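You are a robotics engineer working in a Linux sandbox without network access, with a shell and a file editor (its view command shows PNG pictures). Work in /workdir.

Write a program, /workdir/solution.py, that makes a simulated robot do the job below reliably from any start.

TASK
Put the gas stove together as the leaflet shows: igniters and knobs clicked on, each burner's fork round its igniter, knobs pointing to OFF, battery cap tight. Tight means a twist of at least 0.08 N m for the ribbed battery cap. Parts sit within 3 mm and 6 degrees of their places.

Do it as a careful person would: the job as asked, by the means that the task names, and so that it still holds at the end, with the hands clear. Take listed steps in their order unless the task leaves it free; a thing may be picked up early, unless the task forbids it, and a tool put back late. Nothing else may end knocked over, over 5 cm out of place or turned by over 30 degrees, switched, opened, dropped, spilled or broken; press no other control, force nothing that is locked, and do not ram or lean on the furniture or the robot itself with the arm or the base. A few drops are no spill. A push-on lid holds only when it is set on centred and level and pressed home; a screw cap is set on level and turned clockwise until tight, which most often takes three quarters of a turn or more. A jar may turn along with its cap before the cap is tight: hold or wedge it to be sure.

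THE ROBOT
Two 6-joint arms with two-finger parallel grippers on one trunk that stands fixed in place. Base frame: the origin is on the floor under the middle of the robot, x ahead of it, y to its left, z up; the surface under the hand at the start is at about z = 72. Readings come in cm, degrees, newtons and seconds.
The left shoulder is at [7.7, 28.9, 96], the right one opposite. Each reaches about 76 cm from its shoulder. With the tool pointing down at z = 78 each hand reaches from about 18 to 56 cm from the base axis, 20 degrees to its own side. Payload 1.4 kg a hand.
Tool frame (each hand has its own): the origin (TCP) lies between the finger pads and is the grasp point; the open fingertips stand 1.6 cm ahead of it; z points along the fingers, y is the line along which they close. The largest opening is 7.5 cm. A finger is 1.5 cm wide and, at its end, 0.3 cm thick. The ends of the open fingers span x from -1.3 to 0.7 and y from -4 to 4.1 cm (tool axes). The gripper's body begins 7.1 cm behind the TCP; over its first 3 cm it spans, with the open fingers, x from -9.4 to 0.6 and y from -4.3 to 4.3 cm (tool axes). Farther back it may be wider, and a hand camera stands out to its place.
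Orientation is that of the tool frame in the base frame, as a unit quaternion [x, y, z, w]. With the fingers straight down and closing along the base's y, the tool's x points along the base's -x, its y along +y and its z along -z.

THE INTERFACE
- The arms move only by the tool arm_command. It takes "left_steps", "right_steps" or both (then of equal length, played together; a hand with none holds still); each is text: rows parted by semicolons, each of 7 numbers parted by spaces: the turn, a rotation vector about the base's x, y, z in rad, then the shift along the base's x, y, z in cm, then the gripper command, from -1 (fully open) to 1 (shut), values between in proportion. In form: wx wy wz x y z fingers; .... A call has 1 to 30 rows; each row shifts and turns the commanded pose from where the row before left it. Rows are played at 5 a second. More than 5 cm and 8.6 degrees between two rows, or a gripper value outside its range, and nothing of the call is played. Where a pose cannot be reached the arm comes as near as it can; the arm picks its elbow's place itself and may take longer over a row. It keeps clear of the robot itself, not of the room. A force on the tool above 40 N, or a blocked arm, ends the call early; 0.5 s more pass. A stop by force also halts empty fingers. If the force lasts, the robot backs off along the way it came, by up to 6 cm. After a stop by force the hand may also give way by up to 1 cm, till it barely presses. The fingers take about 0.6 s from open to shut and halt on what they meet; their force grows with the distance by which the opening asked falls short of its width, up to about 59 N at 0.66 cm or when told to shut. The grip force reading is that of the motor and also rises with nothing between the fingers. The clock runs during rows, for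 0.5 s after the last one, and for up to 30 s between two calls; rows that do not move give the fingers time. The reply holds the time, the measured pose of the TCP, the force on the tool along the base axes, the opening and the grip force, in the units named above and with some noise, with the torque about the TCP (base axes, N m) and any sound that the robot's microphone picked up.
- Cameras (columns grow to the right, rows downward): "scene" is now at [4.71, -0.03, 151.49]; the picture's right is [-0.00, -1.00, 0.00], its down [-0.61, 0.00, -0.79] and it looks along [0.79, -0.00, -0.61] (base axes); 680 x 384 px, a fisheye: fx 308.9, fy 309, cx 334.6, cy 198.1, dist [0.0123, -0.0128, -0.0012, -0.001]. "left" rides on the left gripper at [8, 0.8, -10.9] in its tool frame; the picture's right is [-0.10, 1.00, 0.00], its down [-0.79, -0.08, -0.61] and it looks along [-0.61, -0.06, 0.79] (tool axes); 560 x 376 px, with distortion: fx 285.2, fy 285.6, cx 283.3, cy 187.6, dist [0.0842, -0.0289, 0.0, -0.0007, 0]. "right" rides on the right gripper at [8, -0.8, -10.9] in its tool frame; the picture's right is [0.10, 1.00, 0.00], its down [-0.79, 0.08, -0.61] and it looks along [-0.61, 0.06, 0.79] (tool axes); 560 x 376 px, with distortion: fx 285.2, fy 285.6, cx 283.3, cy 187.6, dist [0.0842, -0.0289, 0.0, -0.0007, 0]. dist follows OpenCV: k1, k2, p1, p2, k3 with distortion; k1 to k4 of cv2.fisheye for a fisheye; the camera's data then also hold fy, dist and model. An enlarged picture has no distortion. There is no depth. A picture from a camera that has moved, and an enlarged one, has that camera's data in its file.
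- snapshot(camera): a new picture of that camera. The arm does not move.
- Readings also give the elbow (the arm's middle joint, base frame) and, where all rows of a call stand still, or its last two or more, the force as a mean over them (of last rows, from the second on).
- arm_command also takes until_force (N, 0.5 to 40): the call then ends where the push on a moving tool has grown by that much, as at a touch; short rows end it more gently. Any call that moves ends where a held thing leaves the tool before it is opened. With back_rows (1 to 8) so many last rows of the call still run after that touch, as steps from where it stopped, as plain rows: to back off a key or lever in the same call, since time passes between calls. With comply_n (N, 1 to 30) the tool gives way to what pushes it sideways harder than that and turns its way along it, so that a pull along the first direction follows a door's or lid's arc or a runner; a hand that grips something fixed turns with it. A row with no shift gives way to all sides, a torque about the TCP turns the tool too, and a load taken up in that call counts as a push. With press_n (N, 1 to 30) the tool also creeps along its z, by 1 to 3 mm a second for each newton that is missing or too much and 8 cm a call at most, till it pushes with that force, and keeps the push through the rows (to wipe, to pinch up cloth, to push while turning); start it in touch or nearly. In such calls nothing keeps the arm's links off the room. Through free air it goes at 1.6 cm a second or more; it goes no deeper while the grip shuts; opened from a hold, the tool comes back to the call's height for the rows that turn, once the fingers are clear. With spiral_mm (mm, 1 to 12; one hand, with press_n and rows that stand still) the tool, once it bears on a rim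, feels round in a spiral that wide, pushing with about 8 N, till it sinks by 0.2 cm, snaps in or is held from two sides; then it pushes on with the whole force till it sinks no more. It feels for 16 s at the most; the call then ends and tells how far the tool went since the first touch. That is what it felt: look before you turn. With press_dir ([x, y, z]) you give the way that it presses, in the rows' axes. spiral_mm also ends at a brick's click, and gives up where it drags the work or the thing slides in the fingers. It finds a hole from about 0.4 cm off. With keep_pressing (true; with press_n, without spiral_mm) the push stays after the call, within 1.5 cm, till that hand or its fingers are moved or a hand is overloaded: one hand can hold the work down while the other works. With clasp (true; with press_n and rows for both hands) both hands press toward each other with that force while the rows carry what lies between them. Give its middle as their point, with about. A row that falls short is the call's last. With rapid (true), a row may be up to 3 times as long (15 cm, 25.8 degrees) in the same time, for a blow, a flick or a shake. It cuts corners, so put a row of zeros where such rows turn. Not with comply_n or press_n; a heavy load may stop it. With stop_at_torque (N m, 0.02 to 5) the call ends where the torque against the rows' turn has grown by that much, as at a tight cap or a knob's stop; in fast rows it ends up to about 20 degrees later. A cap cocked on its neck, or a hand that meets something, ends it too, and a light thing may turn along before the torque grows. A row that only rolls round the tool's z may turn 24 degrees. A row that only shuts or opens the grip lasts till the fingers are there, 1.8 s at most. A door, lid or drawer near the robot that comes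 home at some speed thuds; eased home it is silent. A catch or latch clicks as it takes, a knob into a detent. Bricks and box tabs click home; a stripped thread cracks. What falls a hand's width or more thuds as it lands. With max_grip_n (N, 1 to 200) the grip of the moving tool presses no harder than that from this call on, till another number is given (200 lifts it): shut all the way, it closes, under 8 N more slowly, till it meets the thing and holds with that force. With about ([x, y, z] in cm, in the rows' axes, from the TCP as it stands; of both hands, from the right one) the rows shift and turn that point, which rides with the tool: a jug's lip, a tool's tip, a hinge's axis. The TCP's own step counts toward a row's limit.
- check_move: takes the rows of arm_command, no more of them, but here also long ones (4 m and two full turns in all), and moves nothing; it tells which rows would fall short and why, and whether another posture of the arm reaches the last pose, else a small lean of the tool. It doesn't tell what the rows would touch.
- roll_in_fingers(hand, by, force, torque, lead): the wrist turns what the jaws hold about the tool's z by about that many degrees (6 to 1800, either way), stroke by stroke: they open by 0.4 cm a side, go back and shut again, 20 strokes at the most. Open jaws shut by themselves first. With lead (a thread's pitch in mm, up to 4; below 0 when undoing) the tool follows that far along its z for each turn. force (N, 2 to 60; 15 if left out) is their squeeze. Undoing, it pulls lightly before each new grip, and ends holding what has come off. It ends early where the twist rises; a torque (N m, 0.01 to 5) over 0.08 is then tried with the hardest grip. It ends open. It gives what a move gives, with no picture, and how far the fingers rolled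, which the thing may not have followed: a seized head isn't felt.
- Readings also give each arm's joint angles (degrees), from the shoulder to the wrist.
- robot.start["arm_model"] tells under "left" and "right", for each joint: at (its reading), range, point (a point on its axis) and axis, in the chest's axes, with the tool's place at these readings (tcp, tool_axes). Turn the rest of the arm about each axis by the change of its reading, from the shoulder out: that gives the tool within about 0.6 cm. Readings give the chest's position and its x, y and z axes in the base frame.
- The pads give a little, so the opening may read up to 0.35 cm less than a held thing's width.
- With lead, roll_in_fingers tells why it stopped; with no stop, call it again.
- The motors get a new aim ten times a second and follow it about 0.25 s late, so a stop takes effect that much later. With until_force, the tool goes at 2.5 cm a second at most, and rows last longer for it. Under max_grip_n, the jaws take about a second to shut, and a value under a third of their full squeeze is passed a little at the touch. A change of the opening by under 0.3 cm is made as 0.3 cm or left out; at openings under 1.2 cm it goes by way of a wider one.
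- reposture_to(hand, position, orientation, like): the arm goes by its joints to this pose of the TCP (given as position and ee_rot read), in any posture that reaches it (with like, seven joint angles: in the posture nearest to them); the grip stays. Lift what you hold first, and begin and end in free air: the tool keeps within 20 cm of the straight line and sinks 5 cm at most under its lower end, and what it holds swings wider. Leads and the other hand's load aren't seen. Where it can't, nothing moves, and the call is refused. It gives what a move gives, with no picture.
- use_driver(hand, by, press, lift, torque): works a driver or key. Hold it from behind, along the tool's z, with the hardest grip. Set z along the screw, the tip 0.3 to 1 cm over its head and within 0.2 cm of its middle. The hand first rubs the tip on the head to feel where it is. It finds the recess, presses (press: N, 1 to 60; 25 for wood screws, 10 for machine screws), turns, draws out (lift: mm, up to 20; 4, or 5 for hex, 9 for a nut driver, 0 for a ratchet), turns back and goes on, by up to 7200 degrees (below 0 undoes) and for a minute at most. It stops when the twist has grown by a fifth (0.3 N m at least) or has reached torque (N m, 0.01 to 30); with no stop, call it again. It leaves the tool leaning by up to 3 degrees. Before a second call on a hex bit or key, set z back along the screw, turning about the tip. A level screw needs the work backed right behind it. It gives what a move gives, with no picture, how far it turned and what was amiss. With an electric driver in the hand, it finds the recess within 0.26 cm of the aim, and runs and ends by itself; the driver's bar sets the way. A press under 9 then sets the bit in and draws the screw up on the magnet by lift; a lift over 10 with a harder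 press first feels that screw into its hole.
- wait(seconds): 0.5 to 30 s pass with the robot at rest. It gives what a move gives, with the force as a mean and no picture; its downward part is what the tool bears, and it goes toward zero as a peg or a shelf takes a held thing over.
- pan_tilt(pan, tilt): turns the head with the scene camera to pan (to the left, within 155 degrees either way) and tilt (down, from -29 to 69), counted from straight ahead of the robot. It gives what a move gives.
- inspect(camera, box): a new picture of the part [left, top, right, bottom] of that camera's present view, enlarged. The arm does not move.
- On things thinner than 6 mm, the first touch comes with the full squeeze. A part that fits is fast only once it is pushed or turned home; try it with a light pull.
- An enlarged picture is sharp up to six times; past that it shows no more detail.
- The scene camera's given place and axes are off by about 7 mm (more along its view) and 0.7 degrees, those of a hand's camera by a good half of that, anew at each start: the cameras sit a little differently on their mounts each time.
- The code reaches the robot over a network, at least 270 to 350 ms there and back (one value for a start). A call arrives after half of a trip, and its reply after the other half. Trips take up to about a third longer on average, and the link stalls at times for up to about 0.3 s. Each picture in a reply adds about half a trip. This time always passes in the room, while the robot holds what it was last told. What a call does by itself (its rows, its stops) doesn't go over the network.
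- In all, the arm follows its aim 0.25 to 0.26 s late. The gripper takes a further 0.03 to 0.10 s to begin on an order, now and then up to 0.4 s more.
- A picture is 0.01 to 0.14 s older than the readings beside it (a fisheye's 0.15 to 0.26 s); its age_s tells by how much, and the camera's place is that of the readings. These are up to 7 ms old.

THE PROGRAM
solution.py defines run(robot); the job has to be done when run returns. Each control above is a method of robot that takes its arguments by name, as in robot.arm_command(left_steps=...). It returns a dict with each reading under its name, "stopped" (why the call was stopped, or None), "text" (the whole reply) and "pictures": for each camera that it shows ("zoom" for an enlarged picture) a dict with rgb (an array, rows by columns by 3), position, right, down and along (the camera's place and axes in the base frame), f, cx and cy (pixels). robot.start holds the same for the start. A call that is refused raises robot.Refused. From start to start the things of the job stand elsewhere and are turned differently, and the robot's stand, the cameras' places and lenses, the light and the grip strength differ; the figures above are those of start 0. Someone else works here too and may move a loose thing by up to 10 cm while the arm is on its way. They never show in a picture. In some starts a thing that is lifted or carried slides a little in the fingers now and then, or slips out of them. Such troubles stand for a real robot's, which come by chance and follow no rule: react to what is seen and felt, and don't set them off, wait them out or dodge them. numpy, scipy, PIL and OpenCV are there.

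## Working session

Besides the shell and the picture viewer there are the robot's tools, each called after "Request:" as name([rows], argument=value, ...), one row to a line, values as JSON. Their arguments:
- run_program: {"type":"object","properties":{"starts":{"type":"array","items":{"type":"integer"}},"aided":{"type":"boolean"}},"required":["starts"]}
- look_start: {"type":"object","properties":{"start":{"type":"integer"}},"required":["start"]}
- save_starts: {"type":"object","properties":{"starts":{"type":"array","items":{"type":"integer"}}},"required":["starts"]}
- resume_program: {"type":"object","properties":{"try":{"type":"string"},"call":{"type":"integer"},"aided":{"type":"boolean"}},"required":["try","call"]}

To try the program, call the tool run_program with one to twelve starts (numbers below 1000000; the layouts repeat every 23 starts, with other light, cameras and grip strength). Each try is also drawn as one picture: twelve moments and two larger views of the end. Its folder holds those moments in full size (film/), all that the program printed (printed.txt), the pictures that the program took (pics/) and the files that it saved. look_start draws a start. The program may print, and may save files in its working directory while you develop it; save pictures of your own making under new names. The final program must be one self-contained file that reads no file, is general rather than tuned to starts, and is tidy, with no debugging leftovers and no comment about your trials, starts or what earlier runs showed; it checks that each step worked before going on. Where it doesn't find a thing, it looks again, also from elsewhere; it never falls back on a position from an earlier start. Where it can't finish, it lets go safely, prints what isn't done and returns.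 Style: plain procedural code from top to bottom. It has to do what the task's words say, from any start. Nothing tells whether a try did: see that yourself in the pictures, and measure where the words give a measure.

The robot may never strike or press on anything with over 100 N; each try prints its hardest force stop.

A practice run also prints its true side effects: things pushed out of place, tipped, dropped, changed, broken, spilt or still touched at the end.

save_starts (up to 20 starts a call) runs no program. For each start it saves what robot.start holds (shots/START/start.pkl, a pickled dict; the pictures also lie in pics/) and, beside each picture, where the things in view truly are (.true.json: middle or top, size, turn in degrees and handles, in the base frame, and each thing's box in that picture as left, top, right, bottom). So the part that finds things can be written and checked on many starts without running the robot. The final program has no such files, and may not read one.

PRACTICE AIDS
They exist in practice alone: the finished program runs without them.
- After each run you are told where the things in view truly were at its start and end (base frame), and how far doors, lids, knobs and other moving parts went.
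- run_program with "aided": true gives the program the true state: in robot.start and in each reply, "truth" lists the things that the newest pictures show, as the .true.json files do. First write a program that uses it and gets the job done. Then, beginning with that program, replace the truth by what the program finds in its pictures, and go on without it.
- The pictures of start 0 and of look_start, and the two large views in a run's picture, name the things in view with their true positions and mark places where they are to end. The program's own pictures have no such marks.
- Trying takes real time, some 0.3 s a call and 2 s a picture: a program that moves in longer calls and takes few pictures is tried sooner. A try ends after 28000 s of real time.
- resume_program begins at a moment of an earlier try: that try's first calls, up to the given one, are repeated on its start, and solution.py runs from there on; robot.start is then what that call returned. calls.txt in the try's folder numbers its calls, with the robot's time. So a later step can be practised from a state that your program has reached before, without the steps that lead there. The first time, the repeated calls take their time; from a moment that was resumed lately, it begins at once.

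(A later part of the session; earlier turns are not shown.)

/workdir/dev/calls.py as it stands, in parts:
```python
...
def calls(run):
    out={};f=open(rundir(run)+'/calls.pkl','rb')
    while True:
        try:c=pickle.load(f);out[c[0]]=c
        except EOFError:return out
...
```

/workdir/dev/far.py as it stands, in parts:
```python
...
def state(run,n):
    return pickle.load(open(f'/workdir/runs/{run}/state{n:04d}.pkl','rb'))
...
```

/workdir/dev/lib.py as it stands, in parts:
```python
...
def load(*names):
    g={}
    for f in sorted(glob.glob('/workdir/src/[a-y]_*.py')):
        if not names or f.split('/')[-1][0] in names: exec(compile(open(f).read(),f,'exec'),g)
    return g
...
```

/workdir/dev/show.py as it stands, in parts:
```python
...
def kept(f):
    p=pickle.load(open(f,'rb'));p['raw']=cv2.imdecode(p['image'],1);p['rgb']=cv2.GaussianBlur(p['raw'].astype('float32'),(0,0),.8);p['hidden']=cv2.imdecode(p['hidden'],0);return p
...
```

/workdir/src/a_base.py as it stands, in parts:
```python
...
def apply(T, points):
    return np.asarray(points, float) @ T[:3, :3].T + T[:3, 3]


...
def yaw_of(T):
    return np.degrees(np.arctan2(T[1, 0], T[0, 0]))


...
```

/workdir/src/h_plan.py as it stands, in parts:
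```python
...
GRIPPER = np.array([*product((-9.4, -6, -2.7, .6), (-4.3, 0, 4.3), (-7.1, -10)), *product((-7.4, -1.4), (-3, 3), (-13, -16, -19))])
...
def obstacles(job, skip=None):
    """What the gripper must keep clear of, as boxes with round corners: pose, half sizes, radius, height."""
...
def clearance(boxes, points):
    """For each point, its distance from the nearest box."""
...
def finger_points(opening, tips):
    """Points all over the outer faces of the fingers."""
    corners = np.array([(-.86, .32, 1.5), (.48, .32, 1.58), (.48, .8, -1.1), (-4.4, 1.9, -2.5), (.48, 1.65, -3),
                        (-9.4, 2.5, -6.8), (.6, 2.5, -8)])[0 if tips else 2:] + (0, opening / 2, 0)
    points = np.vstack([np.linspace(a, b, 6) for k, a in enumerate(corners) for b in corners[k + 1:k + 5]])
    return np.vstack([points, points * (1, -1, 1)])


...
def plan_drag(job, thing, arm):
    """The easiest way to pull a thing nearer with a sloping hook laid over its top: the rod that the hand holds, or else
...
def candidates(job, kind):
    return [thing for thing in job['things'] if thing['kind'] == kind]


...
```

```bash
cd /workdir; cat src/i_handle.py
```

```text
# ---------------------------------------------------------------- measuring parts

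def picture_of(arm, kind, T, margin):
    r, h = SHAPES[kind]['radius'], SHAPES[kind]['height']
    corners = apply(T, [(x, y, z) for x, y in ((r, 0), (-r, 0), (0, r), (0, -r)) for z in (0, h)])
    return hand_picture(arm, corners if r < 4 else None, margin)


def look_at_thing(job, arm, thing, doubt, least=.45):
    """Measure where a loose thing stands. Tells whether the hand's camera confirms at least that share of it."""
    kind = thing['kind']
    picture = picture_of(arm, kind, thing['pose'], 18 + 25 * np.sqrt(doubt[3, 3] + doubt[4, 4]))
    others = [(SHAPES[other['kind']], other['pose']) for other in job['things']
              if other['kind'] == 'rack' or other is not thing and length((other['pose'] - thing['pose'])[:3, 3]) < 14]
    others += [(SHAPES[arm['held']['kind']], held_pose(arm))] if arm['held'] else []
    if doubt[2, 2] > 25:
        T, share, doubt = fit_thing(picture, kind, thing['pose'], doubt, others)
    else:
        T, share, doubt = fit_pose(picture, SHAPES[kind], thing['pose'], doubt, others)
    note('thing', kind, share, twist_of(T @ inverse(thing['pose']), T[:3, 3]), T[2, 3] - TABLE)  # dev
    keep('thing', picture, [(kind, T)])  # dev
    if share > least:
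        thing.update(pose=T, doubt=doubt)
    return share > least


def held_pose(arm):
    return tool_pose(arm) @ arm['held']['in_hand']


def look_at_held(arm):
    """Measure how a part sits in the fingers: about as it was gripped, unless it has plainly slid between the pads."""
    held = arm['held']
    picture, tool = picture_of(arm, held['kind'], held_pose(arm), 25), tool_pose(arm)
    firm, axes = spread(1.3, 1.3, 1, .18, .18, .05 if held['rests'] else .12), np.kron(np.eye(2), tool[:3, :3])
    expected, T, share = held_pose(arm), None, 0
    for swing, slide in ((0, 0), (6, .3), (18, .4)):
        if share < .8:
            doubt = firm + axes @ spread(swing / 6, swing, swing / 6, slide, 0, slide) @ axes.T
            pose, confirmed, _ = fit_pose(picture, SHAPES[held['kind']], expected, doubt, pivot=apply(tool, PAD))
            note('held', confirmed, twist_of(inverse(tool) @ pose @ inverse(held['in_hand']), PAD))  # dev
            if confirmed > share + .12 + swing / 200 and length(twist_of(pose @ inverse(expected), apply(tool, PAD))[3:]) < 1.2:
                T, share = pose, confirmed
    keep('held', picture, [(held['kind'], expected), (held['kind'], expected if T is None else T)])  # dev
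    if share > .45:
        held['in_hand'] = inverse(tool) @ T
    return share > .45


def look_at_stove(job, arm, extra=()):
    """The stove's pose as this hand's camera has it now, or None if it is not there."""
    picture, tool, held = hand_picture(arm), tool_pose(arm), arm['held']
    others = standing(job) + list(extra) + ([(SHAPES[held['kind']], held_pose(arm))] if held else [])
    T, share, _ = fit_pose(picture, SHAPES['stove'], job['stove'], spread(.4, .4, .7, .3, .3, .2), others, tool[:3, 3])
    note('stove', share, twist_of(T @ inverse(job['stove']), tool[:3, 3]), np.sqrt(np.diag(_)) * 10)  # dev
    keep('stove', picture, [('stove', T)] + ([(held['kind'], held_pose(arm))] if held else []))  # dev
    return T if share > .42 else None


def seat_pose(job, arm, seat):
    stove = look_at_stove(job, arm)
    if stove is None:
        job['stale'] = True
        raise Setback('the stove is not where it was')
    return stove @ seat


def look_at_seat(job, arm, kind, seat):
    """Whether a part that was let go sits on its seat."""
    stove = look_at_stove(job, arm, [(SHAPES[kind], job['stove'] @ seat)])
    stove = job['stove'] if stove is None else stove
    picture = picture_of(arm, kind, stove @ seat, 25)
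    others = [(SHAPES[other], stove @ place) for other, place in job['seated']] + [(SHAPES['stove'], stove)]
    T, share, _ = fit_pose(picture, SHAPES[kind], stove @ seat, spread(2, 2, 3, .08, .08, .4), others)
    miss = twist_of(inverse(stove) @ T @ inverse(seat), seat[:3, 3])
    note('seated', kind, share, miss)  # dev
    note('   truth', true_of(job['stove'] @ seat, kind))  # dev
    keep('seated', picture, [('stove', stove), (kind, T)])  # dev
    return share > .52 and length(miss[3:]) < .4 and length(miss[:2]) < 5


# ---------------------------------------------------------------- taking and putting

def holds(arm, part):
    return abs(arm['width'] - part['width'] + .15) < .45


def reach_under(arm, T):
    """Slide the open fingers along their length onto a drip ring's flange."""
    for _ in range(3):
        short = (inverse(tool_pose(arm)) @ T)[2, 3]
        note('short', short)  # dev
        if short < .15:
            return
        glide(arm, straight(arm, T @ frame(UP * (.15 if short > 1 else .3))), .4)
        settle(arm, T, PAD, .2, along=T[:3, 2], pulses=4)


def come_down(arm, T, rests=False):
    """Bring the open fingers the last bit of the way, from just above a pose."""
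    settle(arm, T, PAD, .15)
    above = lambda: apply(tool_pose(arm), PAD)[2] - apply(T, PAD)[2]
    if rests:
        touch_down(arm, above(), PAD)
    for least in () if rests else (.25, .35, .35):
        if above() > least:
            lower_by_shoulder(arm, above(), PAD, .7)


def find_nearby(job, arm, thing, *tries):
    """Look for a thing round where it should be. Each try gives the doubt in its turn and place, and the share to be seen."""
    kind = thing['kind']
    lean, height = (1.2, .3) if kind == 'drip ring' or fallen(thing['pose']) else (.4, .15)
    turns = SHAPES[kind]['period'] or fallen(thing['pose'])
    if not any(look_at_thing(job, arm, thing, spread(lean, lean, yaw if turns else .01, shift, shift, height), least)
               for yaw, shift, least in tries):
        lose(job, thing)
        raise Setback(f'the {kind} is not where it was')


def come_over(job, plan):
    """Bring the hand over the plan's thing. Tells whether it stands as the plan has it."""
    arm, thing, part, G = (plan[key] for key in ('arm', 'thing', 'part', 'grasp'))
    planned, slack = thing['pose'], 3 if 'doubt' in thing else 1
    make_room(job, arm)
    if not arm['held']:
        set_opening(arm, part['width'] + part['play'])
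    travel(arm, hovering(thing['kind'], part, planned @ G))
    find_nearby(job, arm, thing, (7, .7, .45), (20, 1.6, .6))
    return (length(thing['pose'][:2, 3] - planned[:2, 3]) < .8 * slack and can_reach(arm, thing['pose'] @ G, 0)
            and abs(yaw_of(thing['pose'] @ inverse(planned))) < 4 * slack)


def close_on(job, arm, thing, part, G):
    """Look at a thing from close by, bring the fingers round it and shut them."""
    kind, ring = thing['kind'], thing['kind'] == 'drip ring'
    glide(arm, straight(arm, backed(kind, thing['pose'] @ G, 1.4)), 2) if ring else poise(arm, thing['pose'] @ G, PAD)
    if not any(look_at_thing(job, arm, thing, thing['doubt'] + spread(.2, .2, .01, shift, shift, height))
               for shift, height in ((.08, .15 if ring else .06), (.7, .3))):
        raise Setback(f'the {kind} is not seen well')
    T = thing['pose'] @ G
    if not can_reach(arm, T, 0):
        raise Setback(f'the {kind} stands farther off than it seemed to')
    reach_under(arm, T) if ring else come_down(arm, T, part['rests'])
    note('down', twist_of(tool_pose(arm) @ inverse(T), T[:3, 3]), arm['force'])  # dev
    if length(apply(tool_pose(arm), PAD) - apply(T, PAD)) > .9:
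        raise Setback(f'the fingers do not get round the {kind}')
    squeeze(arm, part['grip'])


def take(job, plan):
    """Grip the plan's thing and lift it. A drip ring that feels thick is held by a corner only, and is taken farther round."""
    arm, thing, part, G = (plan[key] for key in ('arm', 'thing', 'part', 'grasp'))
    kind = thing['kind']
    close_on(job, arm, thing, part, G)
    if kind == 'drip ring' and arm['width'] > .715:
        note('thick', arm['width'])  # dev
        open_to(arm, part['width'] + part['play'])
        glide(arm, straight(arm, backed(kind, tool_pose(arm), 2)), 2)
        fingers, boxes = finger_points(part['width'] + part['play'], True), obstacles(job, thing)
        thing['pose'] = min((thing['pose'] @ upright((0, 0, 0), yaw) for yaw in (11, -11)),
                            key=lambda T: posture_cost(arm, T @ G, fingers, T[2, 3], boxes, 1.5))
        close_on(job, arm, thing, part, G)
    gap = apply(tool_pose(arm), NIBS)[:, 2].min() - thing['pose'][2, 3] - part['tip']
    in_hand = inverse(tool_pose(arm)) @ raised(thing['pose'], gap * part['rests'])
    note('gripped', arm['width'], twist_of(in_hand @ G, PAD), 'gap', gap)  # dev
    in_hand[1, 3] -= apply(in_hand, apply(G, PAD))[1]
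    if not holds(arm, part):
        raise Setback(f'the {kind} is not in the fingers')
    arm['held'] = dict(part, kind=kind, thing=thing, in_hand=in_hand, gripped=in_hand, depth=G[2, 3], clicked=False)
    job['things'] = [other for other in job['things'] if other is not thing]
    job['slots'] = [slot for slot in job['slots'] if slot != thing.get('slot')]
    glide(arm, straight(arm, raised(tool_pose(arm), 3)), 1.5)


def drag(job, plan):
    """Lay the hook over the plan's thing, pull, and look where the thing has gone."""
    arm, thing, tip = plan['arm'], plan['thing'], plan['hook'][:3, 3]
    poise(arm, thing['pose'] @ plan['grasp'], tip)
    look_at_thing(job, arm, thing, thing['doubt'] + spread(.2, .2, .01, .15, .15, .06))
    start = thing['pose'] @ plan['grasp']
    settle(arm, raised(start, .9), tip, .2, along=(start @ plan['hook'])[:3, 2], pulses=4)
    low = lowest(thing['kind'], thing['pose']) + plan['low']
    note('hook', twist_of(tool_pose(arm) @ inverse(start), apply(start, tip)))  # dev
    lower_by_shoulder(arm, apply(tool_pose(arm), tip)[2] - low, tip, .7)
    note('hook low', twist_of(tool_pose(arm) @ inverse(start), apply(start, tip)), apply(tool_pose(arm), tip)[2] - low)  # dev
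    keep('hook', hand_picture(arm), [(thing['kind'], thing['pose'])])  # dev
    glide(arm, straight(arm, frame(plan['pull'] + UP * (low - apply(start, tip)[2])) @ start), .7)
    note('dragged', twist_of(tool_pose(arm) @ inverse(start), apply(start, tip)), apply(tool_pose(arm), tip)[2] - low, arm['force'])  # dev
    thing['pose'] = frame(plan['pull']) @ thing['pose']
    keep('hook', hand_picture(arm), [(thing['kind'], thing['pose'])])  # dev
    glide(arm, straight(arm, frame(UP * 5 - plan['pull'] / 8) @ tool_pose(arm)), 1.5)
    find_nearby(job, arm, thing, (20, 1.2, .6), (20, 2.5, .6))


def rake_in(job, arm):
    """With the held battery as a hook, pull the things on this arm's side to where they can be gripped."""
    for _ in range(10):
        things = far_things(job, arm)
        if things and look_at_held(arm):
            plan = min((plan_drag(job, thing, arm) for thing in things), key=lambda plan: plan['cost'])
            note('rake', plan['cost'], plan.get('dev'))  # dev
            if plan['cost'] < BLOCKED:
                if come_over(job, plan):
                    drag(job, plan)
                continue
        break
    arm['raked'] = True


def let_go(arm):
    kind = arm['held']['kind']
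    open_to(arm, arm['held']['width'] + min(arm['held']['play'], 1.2))
    if arm['name'] in arm['unsure']:
        renew_aim(arm, (backed(kind, arm['read'], 3) - arm['read'])[:3, 3])
    else:
        glide(arm, straight(arm, backed(kind, tool_pose(arm), 3.5)), 2)


def height_over(arm, goal):
    return held_pose(arm)[2, 3] - goal[2, 3]


def check_hold(job, arm, seat):
    """Look at the held part, and put it back if it has slid too far to be brought level to its seat."""
    held = arm['held']
    seen, slid = look_at_held(arm), length(turn_of(held['in_hand'][:3, :3] @ held['gripped'][:3, :3].T))
    if 'slot' not in held['thing'] and not (seen and slid < 10 and can_reach(arm, job['stove'] @ seat @ inverse(held['in_hand']), .5)):
        set_down(job, arm, held['thing']['pose'])
        raise Setback(f"the {held['kind']} has slid in the fingers")


def set_down(job, arm, end):
    """Set the held thing on a free place. If it hangs askew, it comes level as it touches."""
    held = arm['held']
    hand = end @ inverse(held['gripped'])
    hang = lowest(held['kind'], end) - lowest(held['kind'], hand @ held['in_hand'])
    travel(arm, raised(hand, 1 + max(hang, 0)))
    touch_down(arm, tool_pose(arm)[2, 3] - hand[2, 3], held['gripped'][:3, 3])
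    T = tool_pose(arm) @ held['gripped']
    R = turn(UP * yaw_of(T @ inverse(end))) @ end[:3, :3]
    job['things'].append(dict(kind=held['kind'], pose=frame((*T[:2, 3], end[2, 3]), R)))
    let_go(arm)


def enter(job, arm, seat, rim, passed):
    """Lower the held part past a rim. Where it lands on the rim, that touch tells how far it is from
    the camera, and the next try is aimed anew. Gives the seat's pose."""
    held, shape = arm['held'], SHAPES[arm['held']['kind']]
    goal = seat_pose(job, arm, seat)
    for nudge in ((0, 0), (0, 0), (.2, 0), (-.2, 0), (0, .15), (0, -.15), (.4, 0), (-.4, 0)):
        aside = frame(turn(UP * heading(arm, goal[:3, 3])) @ (*nudge, 0))
        aim, point = raised(aside @ goal, rim) @ inverse(held['in_hand']), held['in_hand'][:3, 3]
        if height_over(arm, goal) > rim + 1 or lean_of(inverse(goal) @ held_pose(arm)) > 4:
            poise(arm, aim, point)
        if settle(arm, aim, point, held['aim'], min(1, 4 / shape['radius']) if shape['period'] else 99) > .5:
            note('far off')  # dev
            glide(arm, straight(arm, raised(tool_pose(arm), 1.5)), 1.5)
            continue
        report(arm, goal, 'aimed', True)  # dev
        lower_by_shoulder(arm, height_over(arm, goal) - rim + .75, point, 2.5)
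        goal = seat_pose(job, arm, seat)
        if passed < height_over(arm, goal) < rim - .1:
            lower_by_shoulder(arm, .5, point, 2.5)
        report(arm, goal, 'entered', True)  # dev
        if height_over(arm, goal) >= passed:
            ray = apply(tool_pose(arm), point) - apply(tool_pose(arm), arm['mount'][:3, 3])
            farther = np.clip(.85 * (rim - height_over(arm, goal)) / ray[2], -.04, .04)
            held['in_hand'] = frame(tool_pose(arm)[:3, :3].T @ ray * farther) @ held['in_hand']
        elif length((held_pose(arm) - goal)[:2, 3]) < .7:
            return goal
        glide(arm, straight(arm, raised(tool_pose(arm), 2)), 1.5)
        check_hold(job, arm, seat)
    raise Setback(f"the {held['kind']} does not go into its place")


def push_home(arm):
    """Push the held part straight down, briefly and harder each time, until it has clicked."""
    held, q = arm['held'], arm['q']
    for force in range(held['push'], 33, 4):
        if not held['clicked']:
            push = yielding(arm, q, -UP * force, held['in_hand'][:3, 3])
            try:
                play(arm, [q + push * share for share in (.3, .65, 1, 1, .5, 0)])
            except Setback:
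                break
            report(arm, DEV['goal'], f'pushed {force}', True)  # dev
    if not held['clicked']:
        raise Setback(f"the {held['kind']} does not click")


def stroke_poses(job, arm):
    """The poses, by their turn from the present one, through which the hand can turn the held cap clockwise."""
    axis, start, boxes = held_pose(arm)[:3, 3], tool_pose(arm), obstacles(job)
    radial, fingers = wrap(heading(arm, axis) - yaw_of(start) - 180), finger_points(5, False)
    poses = {yaw: twist(np.r_[0, 0, yaw, 0, 0, 0], axis) @ start for yaw in radial + np.arange(80, -81, -8)}
    runs = [{}]
    for yaw, T in poses.items():
        if posture_cost(arm, raised(T, -.8), fingers, TABLE + TOP + 2, boxes, 2.6) < BLOCKED:
            runs[-1][yaw] = T
        else:
            runs.append({})
    return max(runs, key=len)


def screw_home(job, arm):
    """Turn the held cap clockwise, stroke by stroke, until it meets a twist well over the one asked,
    and meets a harder one early in the next stroke."""
    held, poses, torque = arm['held'], stroke_poses(job, arm), .12
    stroke = [T for yaw, T in poses.items() if yaw < -5]
    for _ in range(40 if len(poses) > 3 else 0):
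        start = None
        try:
            if not arm['held']:
                first, *stroke = [raised(T, -.8) for T in poses.values()]
                if arm['name'] in arm['unsure']:
                    renew_aim(arm)
                glide(arm, straight(arm, first), 7)
                come_down(arm, first)
                note('regrip', twist_of(tool_pose(arm) @ inverse(first), apply(first, PAD)))  # dev
                squeeze(arm, held['grip'])
                arm['held'] = held
            if stroke and holds(arm, held):
                start = tool_pose(arm)
                glide(arm, [angles_for(arm, T)[0] for T in stroke], 7, -UP * 2, PAD, stop_at_torque=torque)
                torque = .12
        except Setback as trouble:
            if 'torque' in str(trouble) and start is not None:
                note('turned', wrap(yaw_of(start) - yaw_of(tool_pose(arm))), torque)  # dev
                if torque > .12 and abs(wrap(yaw_of(start) - yaw_of(tool_pose(arm)))) < 40:
                    return
                torque = .18
        note('stroke', _, len(stroke), torque, 'lag', twist_of(tool_pose(arm) @ inverse(stroke[-1] if stroke else tool_pose(arm)), tool_pose(arm)[:3, 3]), arm['torque'], arm['force'], arm['width'])  # dev
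        open_to(arm, 5)
    raise Setback('the battery cap does not get tight')


def put(job, arm, seat):
    """Bring the held part to its seat, fasten it and let go. Tells whether it sits right; one that does not
    and only lies on its seat is gripped again."""
    held, kind = arm['held'], arm['held']['kind']
    travel(arm, raised(job['stove'] @ seat, held['hover']) @ inverse(held['in_hand']))
    check_hold(job, arm, seat)
    for rim, passed in held['rims']:
        goal = enter(job, arm, seat, rim, passed)
    DEV['goal'] = goal  # dev
    drop = height_over(arm, goal) - held['stop']
    if drop > .5:
        glide(arm, straight(arm, raised(tool_pose(arm), -drop)), .7, -UP * 2, held['in_hand'][:3, 3])
        report(arm, goal, 'lowered', True)  # dev
    if held['push']:
        push_home(arm)
    if kind == 'battery cap':
        screw_home(job, arm)
    released = tool_pose(arm)
    let_go(arm)
    if look_at_seat(job, arm, kind, seat):
        return True
    glide(arm, [drawn_in(arm, raised(tool_pose(arm), 5))])
    seated = look_at_seat(job, arm, kind, seat)
    if seated or held['push'] or kind in ('drip ring', 'battery cap'):
        return seated
    set_opening(arm, held['width'] + held['play'])
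    poise(arm, released, PAD)
    come_down(arm, released)
    squeeze(arm, held['grip'])
    arm['held'] = held
    raise Setback(f'the {kind} does not sit right')
```

```bash
cd /workdir; cat src/z_run.py; cat dev/build.py; cat dev/r7.py; cat dev/ed.py; cat dev/log.sh
```

```text
# ---------------------------------------------------------------- the job

def steps():
    """The leaflet's steps in order: the part, and the side of the stove that it goes on."""
    sized = lambda part: [('large ' + part, -1), ('small ' + part, 1)]
    both = lambda part: [(part, -1), (part, 1)]
    return (both('igniter') + both('mixer tube') + both('drip ring') + sized('burner head') + sized('flame ring')
            + sized('burner cap') + both('bezel') + [('battery', 0)] + both('knob') + [('battery cap', 0)] + both('pan support'))


def look_again(job):
    """Find what has gone from its place: with the head, and then from elsewhere with the hands."""
    job['stale'] = False
    make_room(job)
    survey(job)
    search_by_hand(job)


def back_off(job, arm):
    """Rise clear after a setback. A flat part that has slipped out is first looked for where it was taken."""
    held = arm['held']
    if held and not holds(arm, held):
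        job['fallen' if held['kind'] in TOPPLING else 'things'].append(held['thing'])
        job['stale'] |= held['kind'] in TOPPLING
        arm['held'] = None
    rise_clear(arm)


def fit_part(job, kind, side):
    """Bring a part to its seat, by way of other places if need be, and try again after a setback.
    Tells whether it sits there."""
    plan, detours, searches = None, 0, 0
    for _ in range(14):
        try:
            holding = plan and plan['arm']['held']
            if job['stale'] or not (holding or candidates(job, kind)):
                searches += 1
                if searches > 3:
                    break
                look_again(job)
            if not holding:
                plan = None
                plan = next_move(job, kind, job['stove'] @ seat_of(kind, side), detours)
                if not come_over(job, plan):
                    continue
                if 'pull' in plan:
                    drag(job, plan)
                    detours += 1
                    continue
                take(job, plan)
            if plan['fetch']:
                if 'rake' in plan and not plan['arm']['raked']:
                    rake_in(job, plan['arm'])
                set_down(job, plan['arm'], job['stove'] @ plan['end'])
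                detours += 1
                checkpoint(job, 'fetched')  # dev
                continue
            DEV['seat'] = plan['end']  # dev
            seated = put(job, plan['arm'], plan['end'])
            job['seated'] += [(kind, plan['end'])] * int(seated)
            return seated
        except Setback as trouble:
            print(f'Setback: {trouble}')
            note('SETBACK', trouble, level=0)  # dev
            if plan:
                keep('setback', hand_picture(plan['arm']), [])  # dev
                back_off(job, plan['arm'])
            if DEV['n'] > 1100: break  # dev
    return False


def begin(job):
    """Find the stove and the parts, and calibrate both arms."""
    make_room(job)
    survey(job)
    for arm in job['arms'].values():
        calibrate(job, arm)
    search_by_hand(job)
    job['outline'] = outline_of(job)


def stand_down(job):
    """Put down whatever is still held, and take the hands clear."""
    for arm in job['arms'].values():
        for _ in range(3):
            try:
                if arm['held']:
                    set_down(job, arm, arm['held']['thing']['pose'])
                park(arm)
                break
            except Setback as trouble:
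                print(f'Setback: {trouble}')
                back_off(job, arm)


def run(robot):
    robot = Proxy(robot)  # dev
    unsure = set(SIDE)
    job = dict(robot=robot, arms={name: new_arm(robot, name, unsure) for name in SIDE}, stove=None, things=[],
               seated=[], lost=list(ON_TABLE), fallen=[], slots=list(IN_RACK), stale=False)
    if RESUME: job = restore(robot)  # dev
    try:
        begin(job)
        for kind, side in steps():
            if not wanted_step(job, kind, side): continue  # dev
            if not fit_part(job, kind, side):
                break
    except (Setback, robot.Refused) as trouble:
        print(f'Stopped: {trouble}')
    checkpoint(job, 'end')  # dev
    stand_down(job)
    for kind, side in steps()[len(job['seated']):]:
        print(f"Not done: the {kind} {('in the middle', 'on the right', 'on the left')[side]}")
"""build.py [--final] [--from RUN CALL] [--level N] [--tail file] [NAME=value ...]"""
import sys,glob,base64,os,re
a=sys.argv[1:];os.chdir('/workdir')
parts=[open(f).read().rstrip('\n')+'\n\n\n' for f in sorted(glob.glob('src/[a-z]_*.py'))]
text=''.join(parts).rstrip('\n')+'\n'
if '--final' in a:
    text=''.join(l for l in text.splitlines(True) if not l.rstrip().endswith('# dev'))
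else:
    res=None
    if '--from' in a:
        i=a.index('--from');d=glob.glob('runs/%03d_*'%int(a[i+1])+(a[i+3] if len(a)>i+3 and a[i+3].startswith('start') else ''))[0];res=base64.b64encode(open(d+'/state%04d.pkl'%int(a[i+2]),'rb').read())
    lv=int(a[a.index('--level')+1]) if '--level' in a else 1
    import pickle
    if not os.path.exists('dev/keys.txt'):
        K={}
        for s in range(20):
            d=pickle.load(open(f'shots/{s}/start.pkl','rb'));K[round(d['left_position'][1]+d['right_position'][0],2)]=s
        open('dev/keys.txt','w').write(repr(K))
    text+='\nKEYS='+open('dev/keys.txt').read()
    text+='\n\nLEVEL=%d\nRESUME=%r\nUNTIL=99\n'%(lv,res)+''.join(x+'\n' for x in a if re.match(r'^[A-Z_]+=',x))+open('dev/harness.py').read()
    if '--tail' in a: text+='\n'+open('dev/'+a[a.index('--tail')+1]).read()
import dis,builtins,types
def codes(c):
    yield c
    for k in c.co_consts:
        if isinstance(k,types.CodeType): yield from codes(k)
C=compile(text,'solution.py','exec');defined={i.argval for i in dis.get_instructions(C) if i.opname in('STORE_NAME','STORE_GLOBAL')}|set(dir(builtins))
used={i.argval for c in codes(C) for i in dis.get_instructions(c) if i.opname in('LOAD_GLOBAL','LOAD_NAME')}-{'__name__'}
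assert not used-defined,used-defined
if '--final' in a: print('unused',defined-used-set(dir(builtins)))
open('solution.py','w').write(text);print('built',len(text.splitlines()),'lines')
_put = put
DROPPED = {}
def put(job, arm, seat):
    held = arm['held']; kind = held['kind']; key = (kind, job.get('step'))
    if kind in TOPPLING and key not in DROPPED:
        DROPPED[key] = 1
        rnd = np.random.default_rng(int(abs(job['robot'].start['left_position'][1]) * 100) + job['step'])
        h = rnd.uniform(3, 9); a = rnd.uniform(0, 360); shift = turn(UP * a)[:, 0] * rnd.uniform(.5, 2.5) * (kind != 'battery cap')
        T = frame(shift) @ raised(tool_pose(arm), h)
        if kind == 'battery cap': T = twist(np.r_[0, rnd.uniform(20, 45), 0, -6, 0, 0], T[:3, 3]) @ T
        glide(arm, [drawn_in(arm, raised(tool_pose(arm), h)), drawn_in(arm, T)])
        set_opening(arm, held['width'] + 2.5)
        try: play(arm, [arm['aim_q']] * 8)
        except Setback: pass
        arm['grip'] = 1; play(arm, [arm['aim_q']] * 5)
        raise Setback('DEV SLIP %s from %s' % (kind, held['thing']['pose'][:3, 3].round(1)))
    return _put(job, arm, seat)
def sub(name,old,new,count=1):
    import glob
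    f=glob.glob('/workdir/src/%s_*.py'%name)[0] if len(name)==1 else name;s=open(f).read()
    assert old in s,('NOT FOUND',name,old[:60]);open(f,'w').write(s.replace(old,new,count))
def between(name,a,b,new):
    import glob
    f=glob.glob('/workdir/src/%s_*.py'%name)[0] if len(name)==1 else name;s=open(f).read()
    i=s.index(a);j=s.index(b,i+1) if b else len(s);open(f,'w').write(s[:i]+new+s[j:])
#!/bin/bash
# log.sh RUN from to [levels]
awk -F'|' -v a=$2 -v b=$3 -v L=${4:-1} '{split($2,x," "); if (x[1]>=a && x[1]<=b && $1<=L) print substr($2,1,165)}' /workdir/runs/0$1/notes.txt | grep -v "sighting" | sed 's/ (the readings are.*//; s/; the commanded pose.*//; s/\(stove 0[.0-9]* \[[^]]*\]\).*/\1/'
```

```bash
cd /workdir; cp -r src dev/src_038; cat dev/harness.py; cat dev/far.py; cat dev/fallen.py
```

```text
import pickle, base64, time, sys
DEV = dict(n=0, log=[], level=LEVEL, t0=time.time(), shots=0)
def note(*items, level=1):
    text = ' '.join(np.array2string(np.round(a, 2), separator=',', max_line_width=999, suppress_small=True).replace(' ', '') if isinstance(a, np.ndarray)
                    else '%.2f' % a if isinstance(a, (float, np.floating)) else str(a) for a in items)
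    with open('notes.txt', 'a') as f: f.write('%d|%d %s\n' % (level, DEV['n'], text))
    if level <= DEV['level']: print(DEV['n'], text)
def keep(tag, picture, items):
    DEV['shots'] += 1
    with open('k%04d_%d.pkl' % (DEV['n'], DEV['shots']), 'wb') as f:
        pickle.dump(dict({k: v for k, v in picture.items() if k not in ('rgb', 'edges', 'colours', 'hidden')}, tag=tag, items=items, n=picture.get('n', DEV['n']),
                         hidden=cv2.imencode('.png', picture['hidden'])[1], image=cv2.imencode('.png', picture['raw'])[1]), f)
class Proxy:
    def __init__(self, robot): self.robot, self.start = robot, robot.start
    Refused = property(lambda self: self.robot.Refused)
    def __getattr__(self, name):
        def call(**k):
            r = getattr(self.robot, name)(**k); DEV['n'] += 1; DEV['last'] = r
            with open('calls.pkl', 'ab') as f: pickle.dump((DEV['n'], name, k, {a: b for a, b in r.items() if a != 'pictures'}), f)
            if r.get('truth'): DEV['truth'] = r['truth']
            for line in r['text'].split('\n'):
                if any(w in line.lower() for w in ('sound', 'click', 'thud', 'crack', 'hear')): note('HEARD', line[:150])
            return r
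        return call
def checkpoint(job, label):
    state = dict(job, robot=None, arms={n: dict(a, robot=None) for n, a in job['arms'].items()}, n=DEV['n'])
    with open('state%04d.pkl' % DEV['n'], 'wb') as f: pickle.dump(state, f)
    note('== ', label, 't', round(time.time() - DEV['t0']), level=0)
def restore(robot):
    job = pickle.loads(base64.b64decode(RESUME)); job['robot'] = robot; DEV['n'] = job.pop('n')
    for a in job['arms'].values(): a['robot'] = robot
    job.setdefault('stale', False); job.setdefault('fallen', [])
    for a in job['arms'].values(): a.setdefault('views', 6); a.setdefault('raked', False)
    return job
def true_of(T, kind):
    things = DEV.get('truth') or []
    things = things['things'] if isinstance(things, dict) else things
    c = apply(T, UP * SHAPES[kind]['height'] / 2)
    things = [t for t in things if abs(t['size'][2] - SHAPES[kind]['height']) < .3 and abs(min(t['size'][:2]) - 2 * SHAPES[kind]['radius']) < .4]
    if not things: return ''
    t = min(things, key=lambda t: length(np.array(t['centre']) - c))
    return 'TRUE-EST z %.2f tilt %s' % (t['centre'][2] - c[2], t.get('tilt'))
def report(arm, goal, tag, shot=False):
    T = tool_pose(arm) @ arm['held']['in_hand']; x = twist_of(T @ inverse(goal), goal[:3, 3]); R = turn(UP * -heading(arm, goal[:3, 3])); true = ''
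    if shot and globals().get('SHOTS') and tag != 'aimed':
        picture = picture_of(arm, arm['held']['kind'], T, 30); keep(tag, picture, [('stove', goal @ inverse(DEV['seat'])), (arm['held']['kind'], tool_pose(arm) @ arm['held']['in_hand'])])
        true = true_of(raised(T, TABLE + DEV['seat'][2, 3] - goal[2, 3]), arm['held']['kind'])
    note('  ', tag, 'off', R @ x[3:], 'turn', R @ x[:3], 'F', arm['force'].round(), 'w', arm['width'], true, level=1)

def wanted_step(job, kind, side):
    robot, number, only = job['robot'], steps().index((kind, side)), globals().get('ONLY')
    if isinstance(only, dict): only = only.get(KEYS.get(round(robot.start['left_position'][1] + robot.start['right_position'][0], 2)))
    if number < job.get('step', 0) or number > UNTIL or number in globals().get('SKIP', ()) or (only is not None and number not in only): return False
    job['step'] = number; checkpoint(job, f'{number} {kind} {side}')
    return True
if RESUME:
    new_arm = lambda *a: None
    begin = lambda job: None
def reach_of(arm):
    return length(arm['read'][:2, 3] - (6, 30 * arm['side']))
_fit = fit_part
def fit_part(job, kind, side):
    if not _fit(job, kind, side):
        note('== FAILED', kind, side, level=0); stand_down(job)
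        if DEV['n'] > 1100: return False
    return True
from lib import *
g=load();exec(open('/workdir/src/z_run.py').read(),g);globals().update({k:v for k,v in g.items() if not k.startswith('__')})
g['note']=lambda *a,level=0:0
def state(run,n):
    return pickle.load(open(f'/workdir/runs/{run}/state{n:04d}.pkl','rb'))
body=np.array(list(product((-9.4,-6,-2.7,.6),(-4.3,0,4.3),(-7.1,-10))))
wrist=np.array([(-4.4+3*np.cos(a),3*np.sin(a),z) for a in np.arange(8)*np.pi/4 for z in (-11,-14,-17,-19)])
def gaps(arm,T,opening,boxes):
    P=apply(T,np.vstack([finger_points(opening,True),body,wrist]));cam=apply(T,[arm['mount'][:3,3],arm['mount'][:3,3]+(-1,0,-2.5)])
    return min(clearance(boxes,P).min(),clearance(boxes,cam).min()-1.6),min(P[:,2].min()-TABLE,cam[:,2].min()-TABLE-1.2)
if __name__=='__main__':
  for run,n,kind,name in (('035_start11',95,'knob','left'),('035_start17',399,'knob','left'),('035_start17',457,'battery cap','right')):
    job=state(run,n);arm=job['arms'][name];th=max([t for t in job['things'] if t['kind']==kind],key=lambda t:length(np.abs(t['pose'][:2,3])-(6,30)))
    boxes=obstacles(job,th);place=th['pose'][:3,3];rad=heading(arm,place);print(run,kind,place.round(1),round(yaw_of(th['pose'])),round(rad))
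    for mode in ('pinch','hook'):
      for roll in ((0,15,30,45,60) if mode=='pinch' else (45,60,75,90,105)):
        best=(-9,)
        for t,sw,side in product(range(40,80,2),range(-60,61,4),(1,-1)):
            R=tool_rotation(rad+sw,t)@turn(UP*roll*side);d=turn(UP*(rad+sw))[:,0]
            if mode=='pinch':
                tip=place+UP*(1.7 if kind=='knob' else 1.3)+d*(-.5 if kind=='knob' else -.1);T=frame(tip-R@(-.1,0,1.55),R);op=2.6 if kind=='knob' else 4.4
            else:
                if t>62: continue
                tip=place+UP*2.3+d*(SHAPES[kind]['radius']+.3);T=frame(tip-R@(-.1,0,1.55),R);op=0
            q,sp=angles_for(arm,T)
            if sp<best[0] or not (np.abs(q[5])<114): continue
            a,b=gaps(arm,T,op,boxes)
            if a>.5 and b>.1: best=(sp,t,sw,side,a,b)
        print('  ',mode,roll,np.round(best,1))
from show import *
g=load();exec(open('/workdir/src/z_run.py').read(),g);globals().update({k:v for k,v in g.items() if not k.startswith('__')})
out=[];g['note']=lambda *a,level=0:out.append(a)
def grounded(job,grid):
    grid=grid.copy()
    for T,half,_,height in obstacles(job):
        if half[1]>1: grid[(np.abs(apply(inverse(T),grid))[:,:2]<half).all(1),2]=TABLE+height
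    return grid
if __name__=='__main__':
  for s in map(int,sys.argv[1].split(',')):
    d=rundir('37_start%d'%s)
    fs=[f for f in sorted(glob.glob(d+'/k*.pkl')) if pickle.load(open(f,'rb'))['tag']=='survey' and int(f.split('/')[-1][1:5])>150]
    job=pickle.load(open(sorted(glob.glob(d+'/state*'))[0],'rb'))
    rack=[(SHAPES['rack'],t['pose']) for t in job['things'] if t['kind']=='rack']
    for kind in TOPPLING:
        out.clear();t=time.time()
        for f in fs[:3] if kind=='battery cap' else fs[:1]:
            p=kept(f);p['hidden'][:]=0
            hide(p, [PLATFORM * (x, y, z) for x in (0, .5, 1) for y in np.linspace(-1, 1, 21) for z in (1, 1.07)], 1)
            for th in job['things']:
                if th['kind'] not in TOPPLING and th['kind']!='rack': hide(p,apply(th['pose'],SHAPES[th['kind']]['points']),1)
            grid=grounded(job,table_grid(job['stove'][:3,3],70,.25));grid=grid[in_view(p,project(p,grid))]
            fallen_sightings(p,kind,grid,rack)
        print(s,kind,'t %.0f'%(time.time()-t));seen=[]
        for a in sorted(out,key=lambda a:-a[2]-a[3]):
            if all(length(a[4]-b[4])>2 or abs(a[5]-b[5])>30 or a[6]@b[6]<0 for b in seen) and len(seen)<4: seen.append(a);print('    %.2f %.2f'%(a[2],a[3]),a[4].round(1),round(a[5]),a[6].round(1))
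```

```bash
cd /workdir; dev/log.sh 38_start6 205 260 2; ls runs/038_start6 runs/038_start6/film
```

```text
205 thing mixer tube 0.89 [0.05,-0.13,0.,-0.27,-0.19,0.23] 1.73
206 settled 1 off 0.09 dz -0.29 turn [0.41,-0.12,-0.18]
207 down [-0.9,0.74,0.33,-0.14,0.08,-0.19] [-0.7,-0.6,2.]
209 gripped 1.69 [-0.06,-1.1,0.38,-0.23,-0.1,-0.09] gap -0.22
212 held 0.92 [0.19,-0.63,-0.18,0.06,0.02,-0.12]
213 stove 0.93 [-0.01,0.02,-0.04,0.15,0.06,0.04]
216 settled 2 off 0.01 dz -1.44 turn [-0.46,1.81,0.37]
216    aimed off [0.42,-0.01,3.39] turn [-0.29,-1.84,-0.37] F [1.,1.,-1.] w 1.69 
218 stove 0.86 [-0.12,0.15,-0.03,0.08,0.09,-0.05]
218    entered off [0.07,-0.01,1.32] turn [-0.19,-0.39,-0.13] F [-1.,-1.,2.] w 1.69 
219    lowered off [0.11,-0.02,-0.06] turn [-0.2,-0.64,-0.31] F [-2.,-0.,4.] w 1.69 
223 stove 0.93 [0.07,-0.11,-0.08,0.18,0.11,0.15]
224 seated mixer tube 0.82 [-1.4,-0.89,0.01,0.03,-0.04,-0.02]
224    truth 
224 ==  17 battery cap 0 t 630
224 plan battery cap True 136.07 right 52.00
226 thing battery cap 0.88 [0.14,0.08,-0.,0.2,0.13,-0.08] -0.09
227 STOP stopped in row 8 (right hand): the arm was blocked
227 SETBACK stopped in row 8 (right hand): the arm was blocked
232 plan battery cap True 161.21 right 56.05
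234 thing battery cap 0.86 [0.02,-0.1,-0.,0.14,0.65,-0.03] -0.13
236 thing battery cap 0.81 [0.2,0.29,0.,-0.1,0.02,-0.31] -0.43
238 settled 2 off 0.14 dz 0.12 turn [-0.23,-1.27,-0.32]
238 hook [0.23,1.27,0.32,-0.03,-0.07,0.78]
239 hook low [0.24,1.94,0.23,-0.34,-0.12,-0.21] 1.01
241 dragged [0.08,-1.12,-0.83,-2.73,4.84,-0.65] 0.57 [5.9,-0.2,-2.8]
244 thing battery cap 0.80 [-0.04,-0.09,-0.,2.62,-0.16,0.16] -0.27
244 plan knob True 135.89 right 40.00
246 thing knob 0.83 [0.07,-0.07,1.4,-1.3,-0.01,-0.06] -0.06
246 plan knob True 137.64 right 35.00
248 thing knob 0.83 [-0.02,-0.18,1.,0.09,0.26,0.01] -0.05
250 thing knob 0.81 [0.12,0.15,0.12,-0.04,0.04,-0.02] -0.07
250 settled 0 off 0.13 dz -1.18 turn [0.18,1.05,-0.4]
251 down [-0.29,0.11,0.11,0.04,-0.24,-0.06] [-0.6,0.3,3.2]
253 gripped 3.49 [-0.16,-0.13,0.25,0.04,0.25,-0.03] gap -0.08
259 ==  fetched t 743
259 plan battery cap True 94.84 right 60.04
runs/038_start6:
calls.pkl
calls.txt
film
film.png
k0013_1.pkl
k0013_2.pkl
k0013_3.pkl
k0015_4.pkl
k0017_5.pkl
k0019_6.pkl
k0021_7.pkl
k0023_8.pkl
k0025_9.pkl
k0028_10.pkl
k0030_11.pkl
k0032_12.pkl
k0034_13.pkl
k0036_14.pkl
k0038_15.pkl
k0041_16.pkl
k0043_17.pkl
k0045_18.pkl
k0054_19.pkl
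k0066_20.pkl
k0069_21.pkl
k0071_22.pkl
k0073_23.pkl
k0073_24.pkl
k0073_25.pkl
k0073_26.pkl
k0077_27.pkl
k0077_28.pkl
k0079_29.pkl
k0081_30.pkl
k0094_31.pkl
k0096_32.pkl
k0109_33.pkl
k0111_34.pkl
k0122_35.pkl
k0124_36.pkl
k0135_37.pkl
k0137_38.pkl
k0139_39.pkl
k0150_40.pkl
k0152_41.pkl
k0161_42.pkl
k0162_43.pkl
k0167_44.pkl
k0173_45.pkl
k0174_46.pkl
k0177_47.pkl
k0179_48.pkl
k0181_49.pkl
k0189_50.pkl
k0201_51.pkl
k0201_52.pkl
k0201_53.pkl
k0201_54.pkl
k0203_55.pkl
k0205_56.pkl
k0212_57.pkl
k0213_58.pkl
k0218_59.pkl
k0223_60.pkl
k0224_61.pkl
k0226_62.pkl
k0228_63.pkl
k0234_64.pkl
k0236_65.pkl
k0240_66.pkl
k0242_67.pkl
k0244_68.pkl
k0246_69.pkl
k0248_70.pkl
k0250_71.pkl
k0261_72.pkl
k0263_73.pkl
k0266_74.pkl
k0269_75.pkl
k0271_76.pkl
k0273_77.pkl
k0275_78.pkl
k0290_79.pkl
k0292_80.pkl
k0300_81.pkl
k0312_82.pkl
k0315_83.pkl
k0315_84.pkl
k0315_85.pkl
k0315_86.pkl
k0317_87.pkl
k0319_88.pkl
k0333_89.pkl
k0335_90.pkl
k0352_91.pkl
k0354_92.pkl
k0363_93.pkl
k0364_94.pkl
k0370_95.pkl
k0371_96.pkl
k0374_97.pkl
k0445_98.pkl
k0446_99.pkl
notes.txt
pics
printed.txt
solution.py
state0038.pkl
state0092.pkl
state0107.pkl
state0120.pkl
state0133.pkl
state0148.pkl
state0174.pkl
state0224.pkl
state0259.pkl
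state0284.pkl
state0328.pkl
state0347.pkl
state0446.pkl

runs/038_start6/film:
00_0s.png
01_63s.png
02_94s.png
03_144s.png
04_187s.png
05_262s.png
06_324s.png
07_449s.png
08_564s.png
09_762s.png
10_897s.png
11_1028s.png
```

```bash
cd /workdir/dev; python - <<E
from fallen import *
from far import state
job=state('038_start6',224)
print([(t['kind'],t['pose'][:3,3].round(1),round(yaw_of(t['pose']))) for t in job['things']], job['stove'][:3,3], yaw_of(job['stove']))
th=candidates(job,'battery cap')[0];arm=job['arms']['right']
p=plan_drag(job,th,arm);print(p['cost'],p['dev'])
T=th['pose']@p['grasp'];print(T.round(2))
boxes=obstacles(job,th)
hand=np.vstack([finger_points(0,True),GRIPPER])
P=apply(T,hand);c=clearance(boxes,P);i=c.argmin();print(c[i],hand[i],P[i])
cam=apply(T,[arm['mount'][:3,3]]);print(cam,clearance(boxes,cam))
for pt in [(-4.4,0,-16.6),(-4.4,0,-20),(4,0,-8),(4,0,-12),(8,0,-14)]: print(pt,apply(T,pt).round(1),clearance(boxes,apply(T,[pt])))
f=open('/workdir/runs/038_start6/calls.pkl','rb')
while 1:
    n,name,k,r=pickle.load(f)
    if n in (225,227): print(n,name,k,r['text'])
    if n>227:break
ims=[kept(f'/workdir/runs/038_start6/{x}.pkl')['raw'] for x in ('k0226_62','k0228_63')]
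import cv2
ims=[cv2.resize(i,(560,376)) for i in ims]+[cv2.resize(cv2.imread('/workdir/runs/038_start6/film/07_449s.png')[...,::-1],(560,376))]
cv2.imwrite('/tmp/a.png',np.hstack(ims)[...,::-1])
E
```

```text
[('pan support', array([62.6, 49.2, 72. ]), -23), ('pan support', array([ 62. , -37.8,  72. ]), 0), ('drip ring', array([41.1, 52.8, 72. ]), 1), ('drip ring', array([ 42.9, -43.6,  72. ]), -1), ('rack', array([38.2,  6.4, 72. ]), 110), ('igniter', array([39.9,  1.7, 73. ]), 110), ('battery', array([38.2,  6.4, 72.6]), 110), ('mixer tube', array([34.8, 15.8, 72.6]), 110), ('large burner cap', array([37.4, 35.6, 72. ]), -2), ('small burner cap', array([ 42.1, -27.4,  72. ]), 0), ('large flame ring', array([46.1, 32.6, 72. ]), 6), ('small flame ring', array([ 51.4, -24.6,  72. ]), -3), ('small burner head', array([ 60.1, -23. ,  72. ]), -101), ('bezel', array([34.7, 25.8, 72. ]), -1), ('large burner head', array([58.8, 31.4, 72. ]), -90), ('bezel', array([ 39.4, -19.3,  72. ]), 0), ('battery cap', array([ 77.3, -28.9,  72. ]), -1), ('knob', array([ 69., -25.,  72.]), -43), ('knob', array([68.4, 32.8, 72. ]), -122)] [61.40563247  5.34217066 72.        ] -94.69273551308856
136.07475867613115 (38, 8, -68, -90, np.float64(2.1), np.float64(0.3))
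[[  0.15  -0.61   0.78  77.71]
 [ -0.99  -0.09   0.12 -31.16]
 [ -0.    -0.79  -0.62  75.41]
 [  0.     0.     0.     1.  ]]
0.7858469285006713 [ 0.6  4.3 -7.1] [ 69.6627567  -33.02113914  76.3917315 ]
[[ 70.74657714 -40.2366554   82.722586  ]] [5.86145038]
(-4.4, 0, -16.6) [ 64.1 -28.8  85.6] [8.77318084]
(-4.4, 0, -20) [ 61.5 -29.2  87.7] [10.82028836]
(4, 0, -8) [ 72.1 -36.1  80.3] [3.95871617]
(4, 0, -12) [ 69.  -36.6  82.8] [5.8795439]
(8, 0, -14) [ 68.  -40.8  84. ] [7.10973241]
225 arm_command {'right_steps': '0.003271 -0.002812 0.014553 0.100956 -0.188124 3.110298 1.000000;-0.000002 0.000004 -0.000000 -0.085108 -0.032780 2.999537 1.000000;-0.061587 -0.037515 0.058924 0.989605 -1.734988 -0.109267 1.000000;-0.078504 0.011303 0.060089 0.602899 -1.884959 -3.193239 1.000000;-0.050364 -0.068211 0.060020 1.632968 -1.533772 0.406122 1.000000;-0.064383 -0.034966 0.058138 0.931661 -1.785544 -0.011734 1.000000;-0.065719 -0.034185 0.057489 0.907675 -1.791039 0.023628 1.000000;-0.067047 -0.033355 0.056832 0.880363 -1.792786 0.058650 1.000000;-0.068366 -0.032478 0.056165 0.849743 -1.790837 0.092911 1.000000;-0.069674 -0.031553 0.055490 0.815867 -1.785270 0.125987 1.000000;-0.070969 -0.030579 0.054807 0.778821 -1.776193 0.157456 1.000000;-0.072251 -0.029559 0.054116 0.738727 -1.763746 0.186906 1.000000;-0.073516 -0.028491 0.053416 0.695735 -1.748098 0.213940 1.000000;-0.074763 -0.027376 0.052709 0.650024 -1.729453 0.238179 1.000000;-0.076061 -0.024394 0.052064 0.568820 -1.710179 0.180950 1.000000;-0.077191 -0.015205 0.051794 0.375952 -1.690212 -0.148664 1.000000;-0.077423 -0.017486 0.051695 0.391618 -1.654269 0.012690 1.000000;-0.000030 0.004056 -0.000001 0.299118 -0.033668 -3.185539 1.000000;-0.000035 0.004401 -0.000001 0.107900 -0.029025 -3.192386 1.000000;0.001042 0.002309 -0.009975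 -0.040718 0.117036 -3.059127 1.000000;0.000044 -0.007360 -0.000867 0.025828 0.023033 -2.674883 1.000000;0.000000 0.000000 0.000000 -0.000000 0.000000 -0.000000 1.000000;0.000000 0.000000 0.000000 -0.000000 0.000000 -0.000000 1.000000'} clock: 486.0
left_position: [7.85, 52.87, 101.67]
left_ee_rot: [-0.681, 0.732, 0.012, 0.009]
left_wrist_force: [-0.1, -0.6, -0.1]
left_mean force: [0.35, -0.86, -0.31]
left_wrist_torque: [0.01, 0.06, 0.03]
left_width: 2.17
left_grasp_force: 0.2
left_joint angles: [-85.3, -0.8, 0.0, 96.7, 82.4, 90.3, 0.5]
left_elbow: [6.09, 31.61, 122.39]
right_position: [76.53, -31.23, 77.41]
right_ee_rot: [0.671, -0.616, 0.256, -0.325]
right_wrist_force: [-2.7, 0.5, 1.4]
right_mean force: [-2.47, 0.42, 1.93]
right_wrist_torque: [0.02, 0.1, -0.02]
right_width: 0.0
right_grasp_force: 31.7
right_joint angles: [1.1, 79.7, 0.0, 40.7, 11.0, 83.9, -91.0]
right_elbow: [34.01, -29.5, 100.71]
right joints allow a turn about the tool's z of: [30.0, -20.0]
chest position: [-0.0, 0.0, 96.0]
chest axes: [[1.0, 0.0, 0.0], [0.0, 1.0, 0.0], [0.0, 0.0, 1.0]]
head pan, tilt: [5.1, 52.0]
227 arm_command {'right_steps': '0.005805 0.020227 -0.001165 0.230016 0.186143 0.023610 1.000000;0.002667 -0.003117 0.000237 0.288029 0.032442 -0.414735 1.000000;0.002665 -0.003113 0.000246 0.241702 0.031496 -0.414987 1.000000;-0.001102 -0.003474 -0.000160 0.198313 -0.010570 -0.401362 1.000000;-0.001102 -0.003473 -0.000164 0.151702 -0.011475 -0.399422 1.000000;-0.001101 -0.003473 -0.000168 0.105055 -0.012382 -0.396372 1.000000;0.000000 0.000000 0.000000 0.000000 0.000000 0.000000 1.000000;0.000000 0.000000 0.000000 0.000000 0.000000 0.000000 1.000000'} clock: 489.8
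left_position: [7.84, 52.87, 101.67]
left_ee_rot: [-0.681, 0.732, 0.013, 0.008]
left_wrist_force: [0.2, -0.6, 0.4]
left_mean force: [0.06, -0.83, -0.06]
left_wrist_torque: [0.01, -0.02, -0.01]
left_width: 2.17
left_grasp_force: 0.1
left_joint angles: [-85.3, -0.8, 0.0, 96.7, 82.4, 90.4, 0.5]
left_elbow: [6.09, 31.61, 122.39]
right_position: [77.54, -31.14, 74.21]
right_ee_rot: [0.672, -0.617, 0.253, -0.322]
right_wrist_force: [1.5, 0.2, -1.5]
right_mean force: [-1.96, -0.01, 0.65]
right_wrist_torque: [-0.01, 0.0, 0.02]
right_width: 0.0
right_grasp_force: 31.7
right_joint angles: [1.2, 93.9, 0.0, 18.3, 19.7, 83.9, -91.0]
right_elbow: [34.32, -29.42, 94.2]
right joints allow a turn about the tool's z of: [0.0, -20.0]
chest position: [-0.0, 0.0, 96.0]
chest axes: [[1.0, 0.0, 0.0], [0.0, 1.0, 0.0], [0.0, 0.0, 1.0]]
head pan, tilt: [5.1, 52.0]
stops so far: 1
stopped in row 8 (right hand): the arm was blocked; the commanded pose is now the measured one
```

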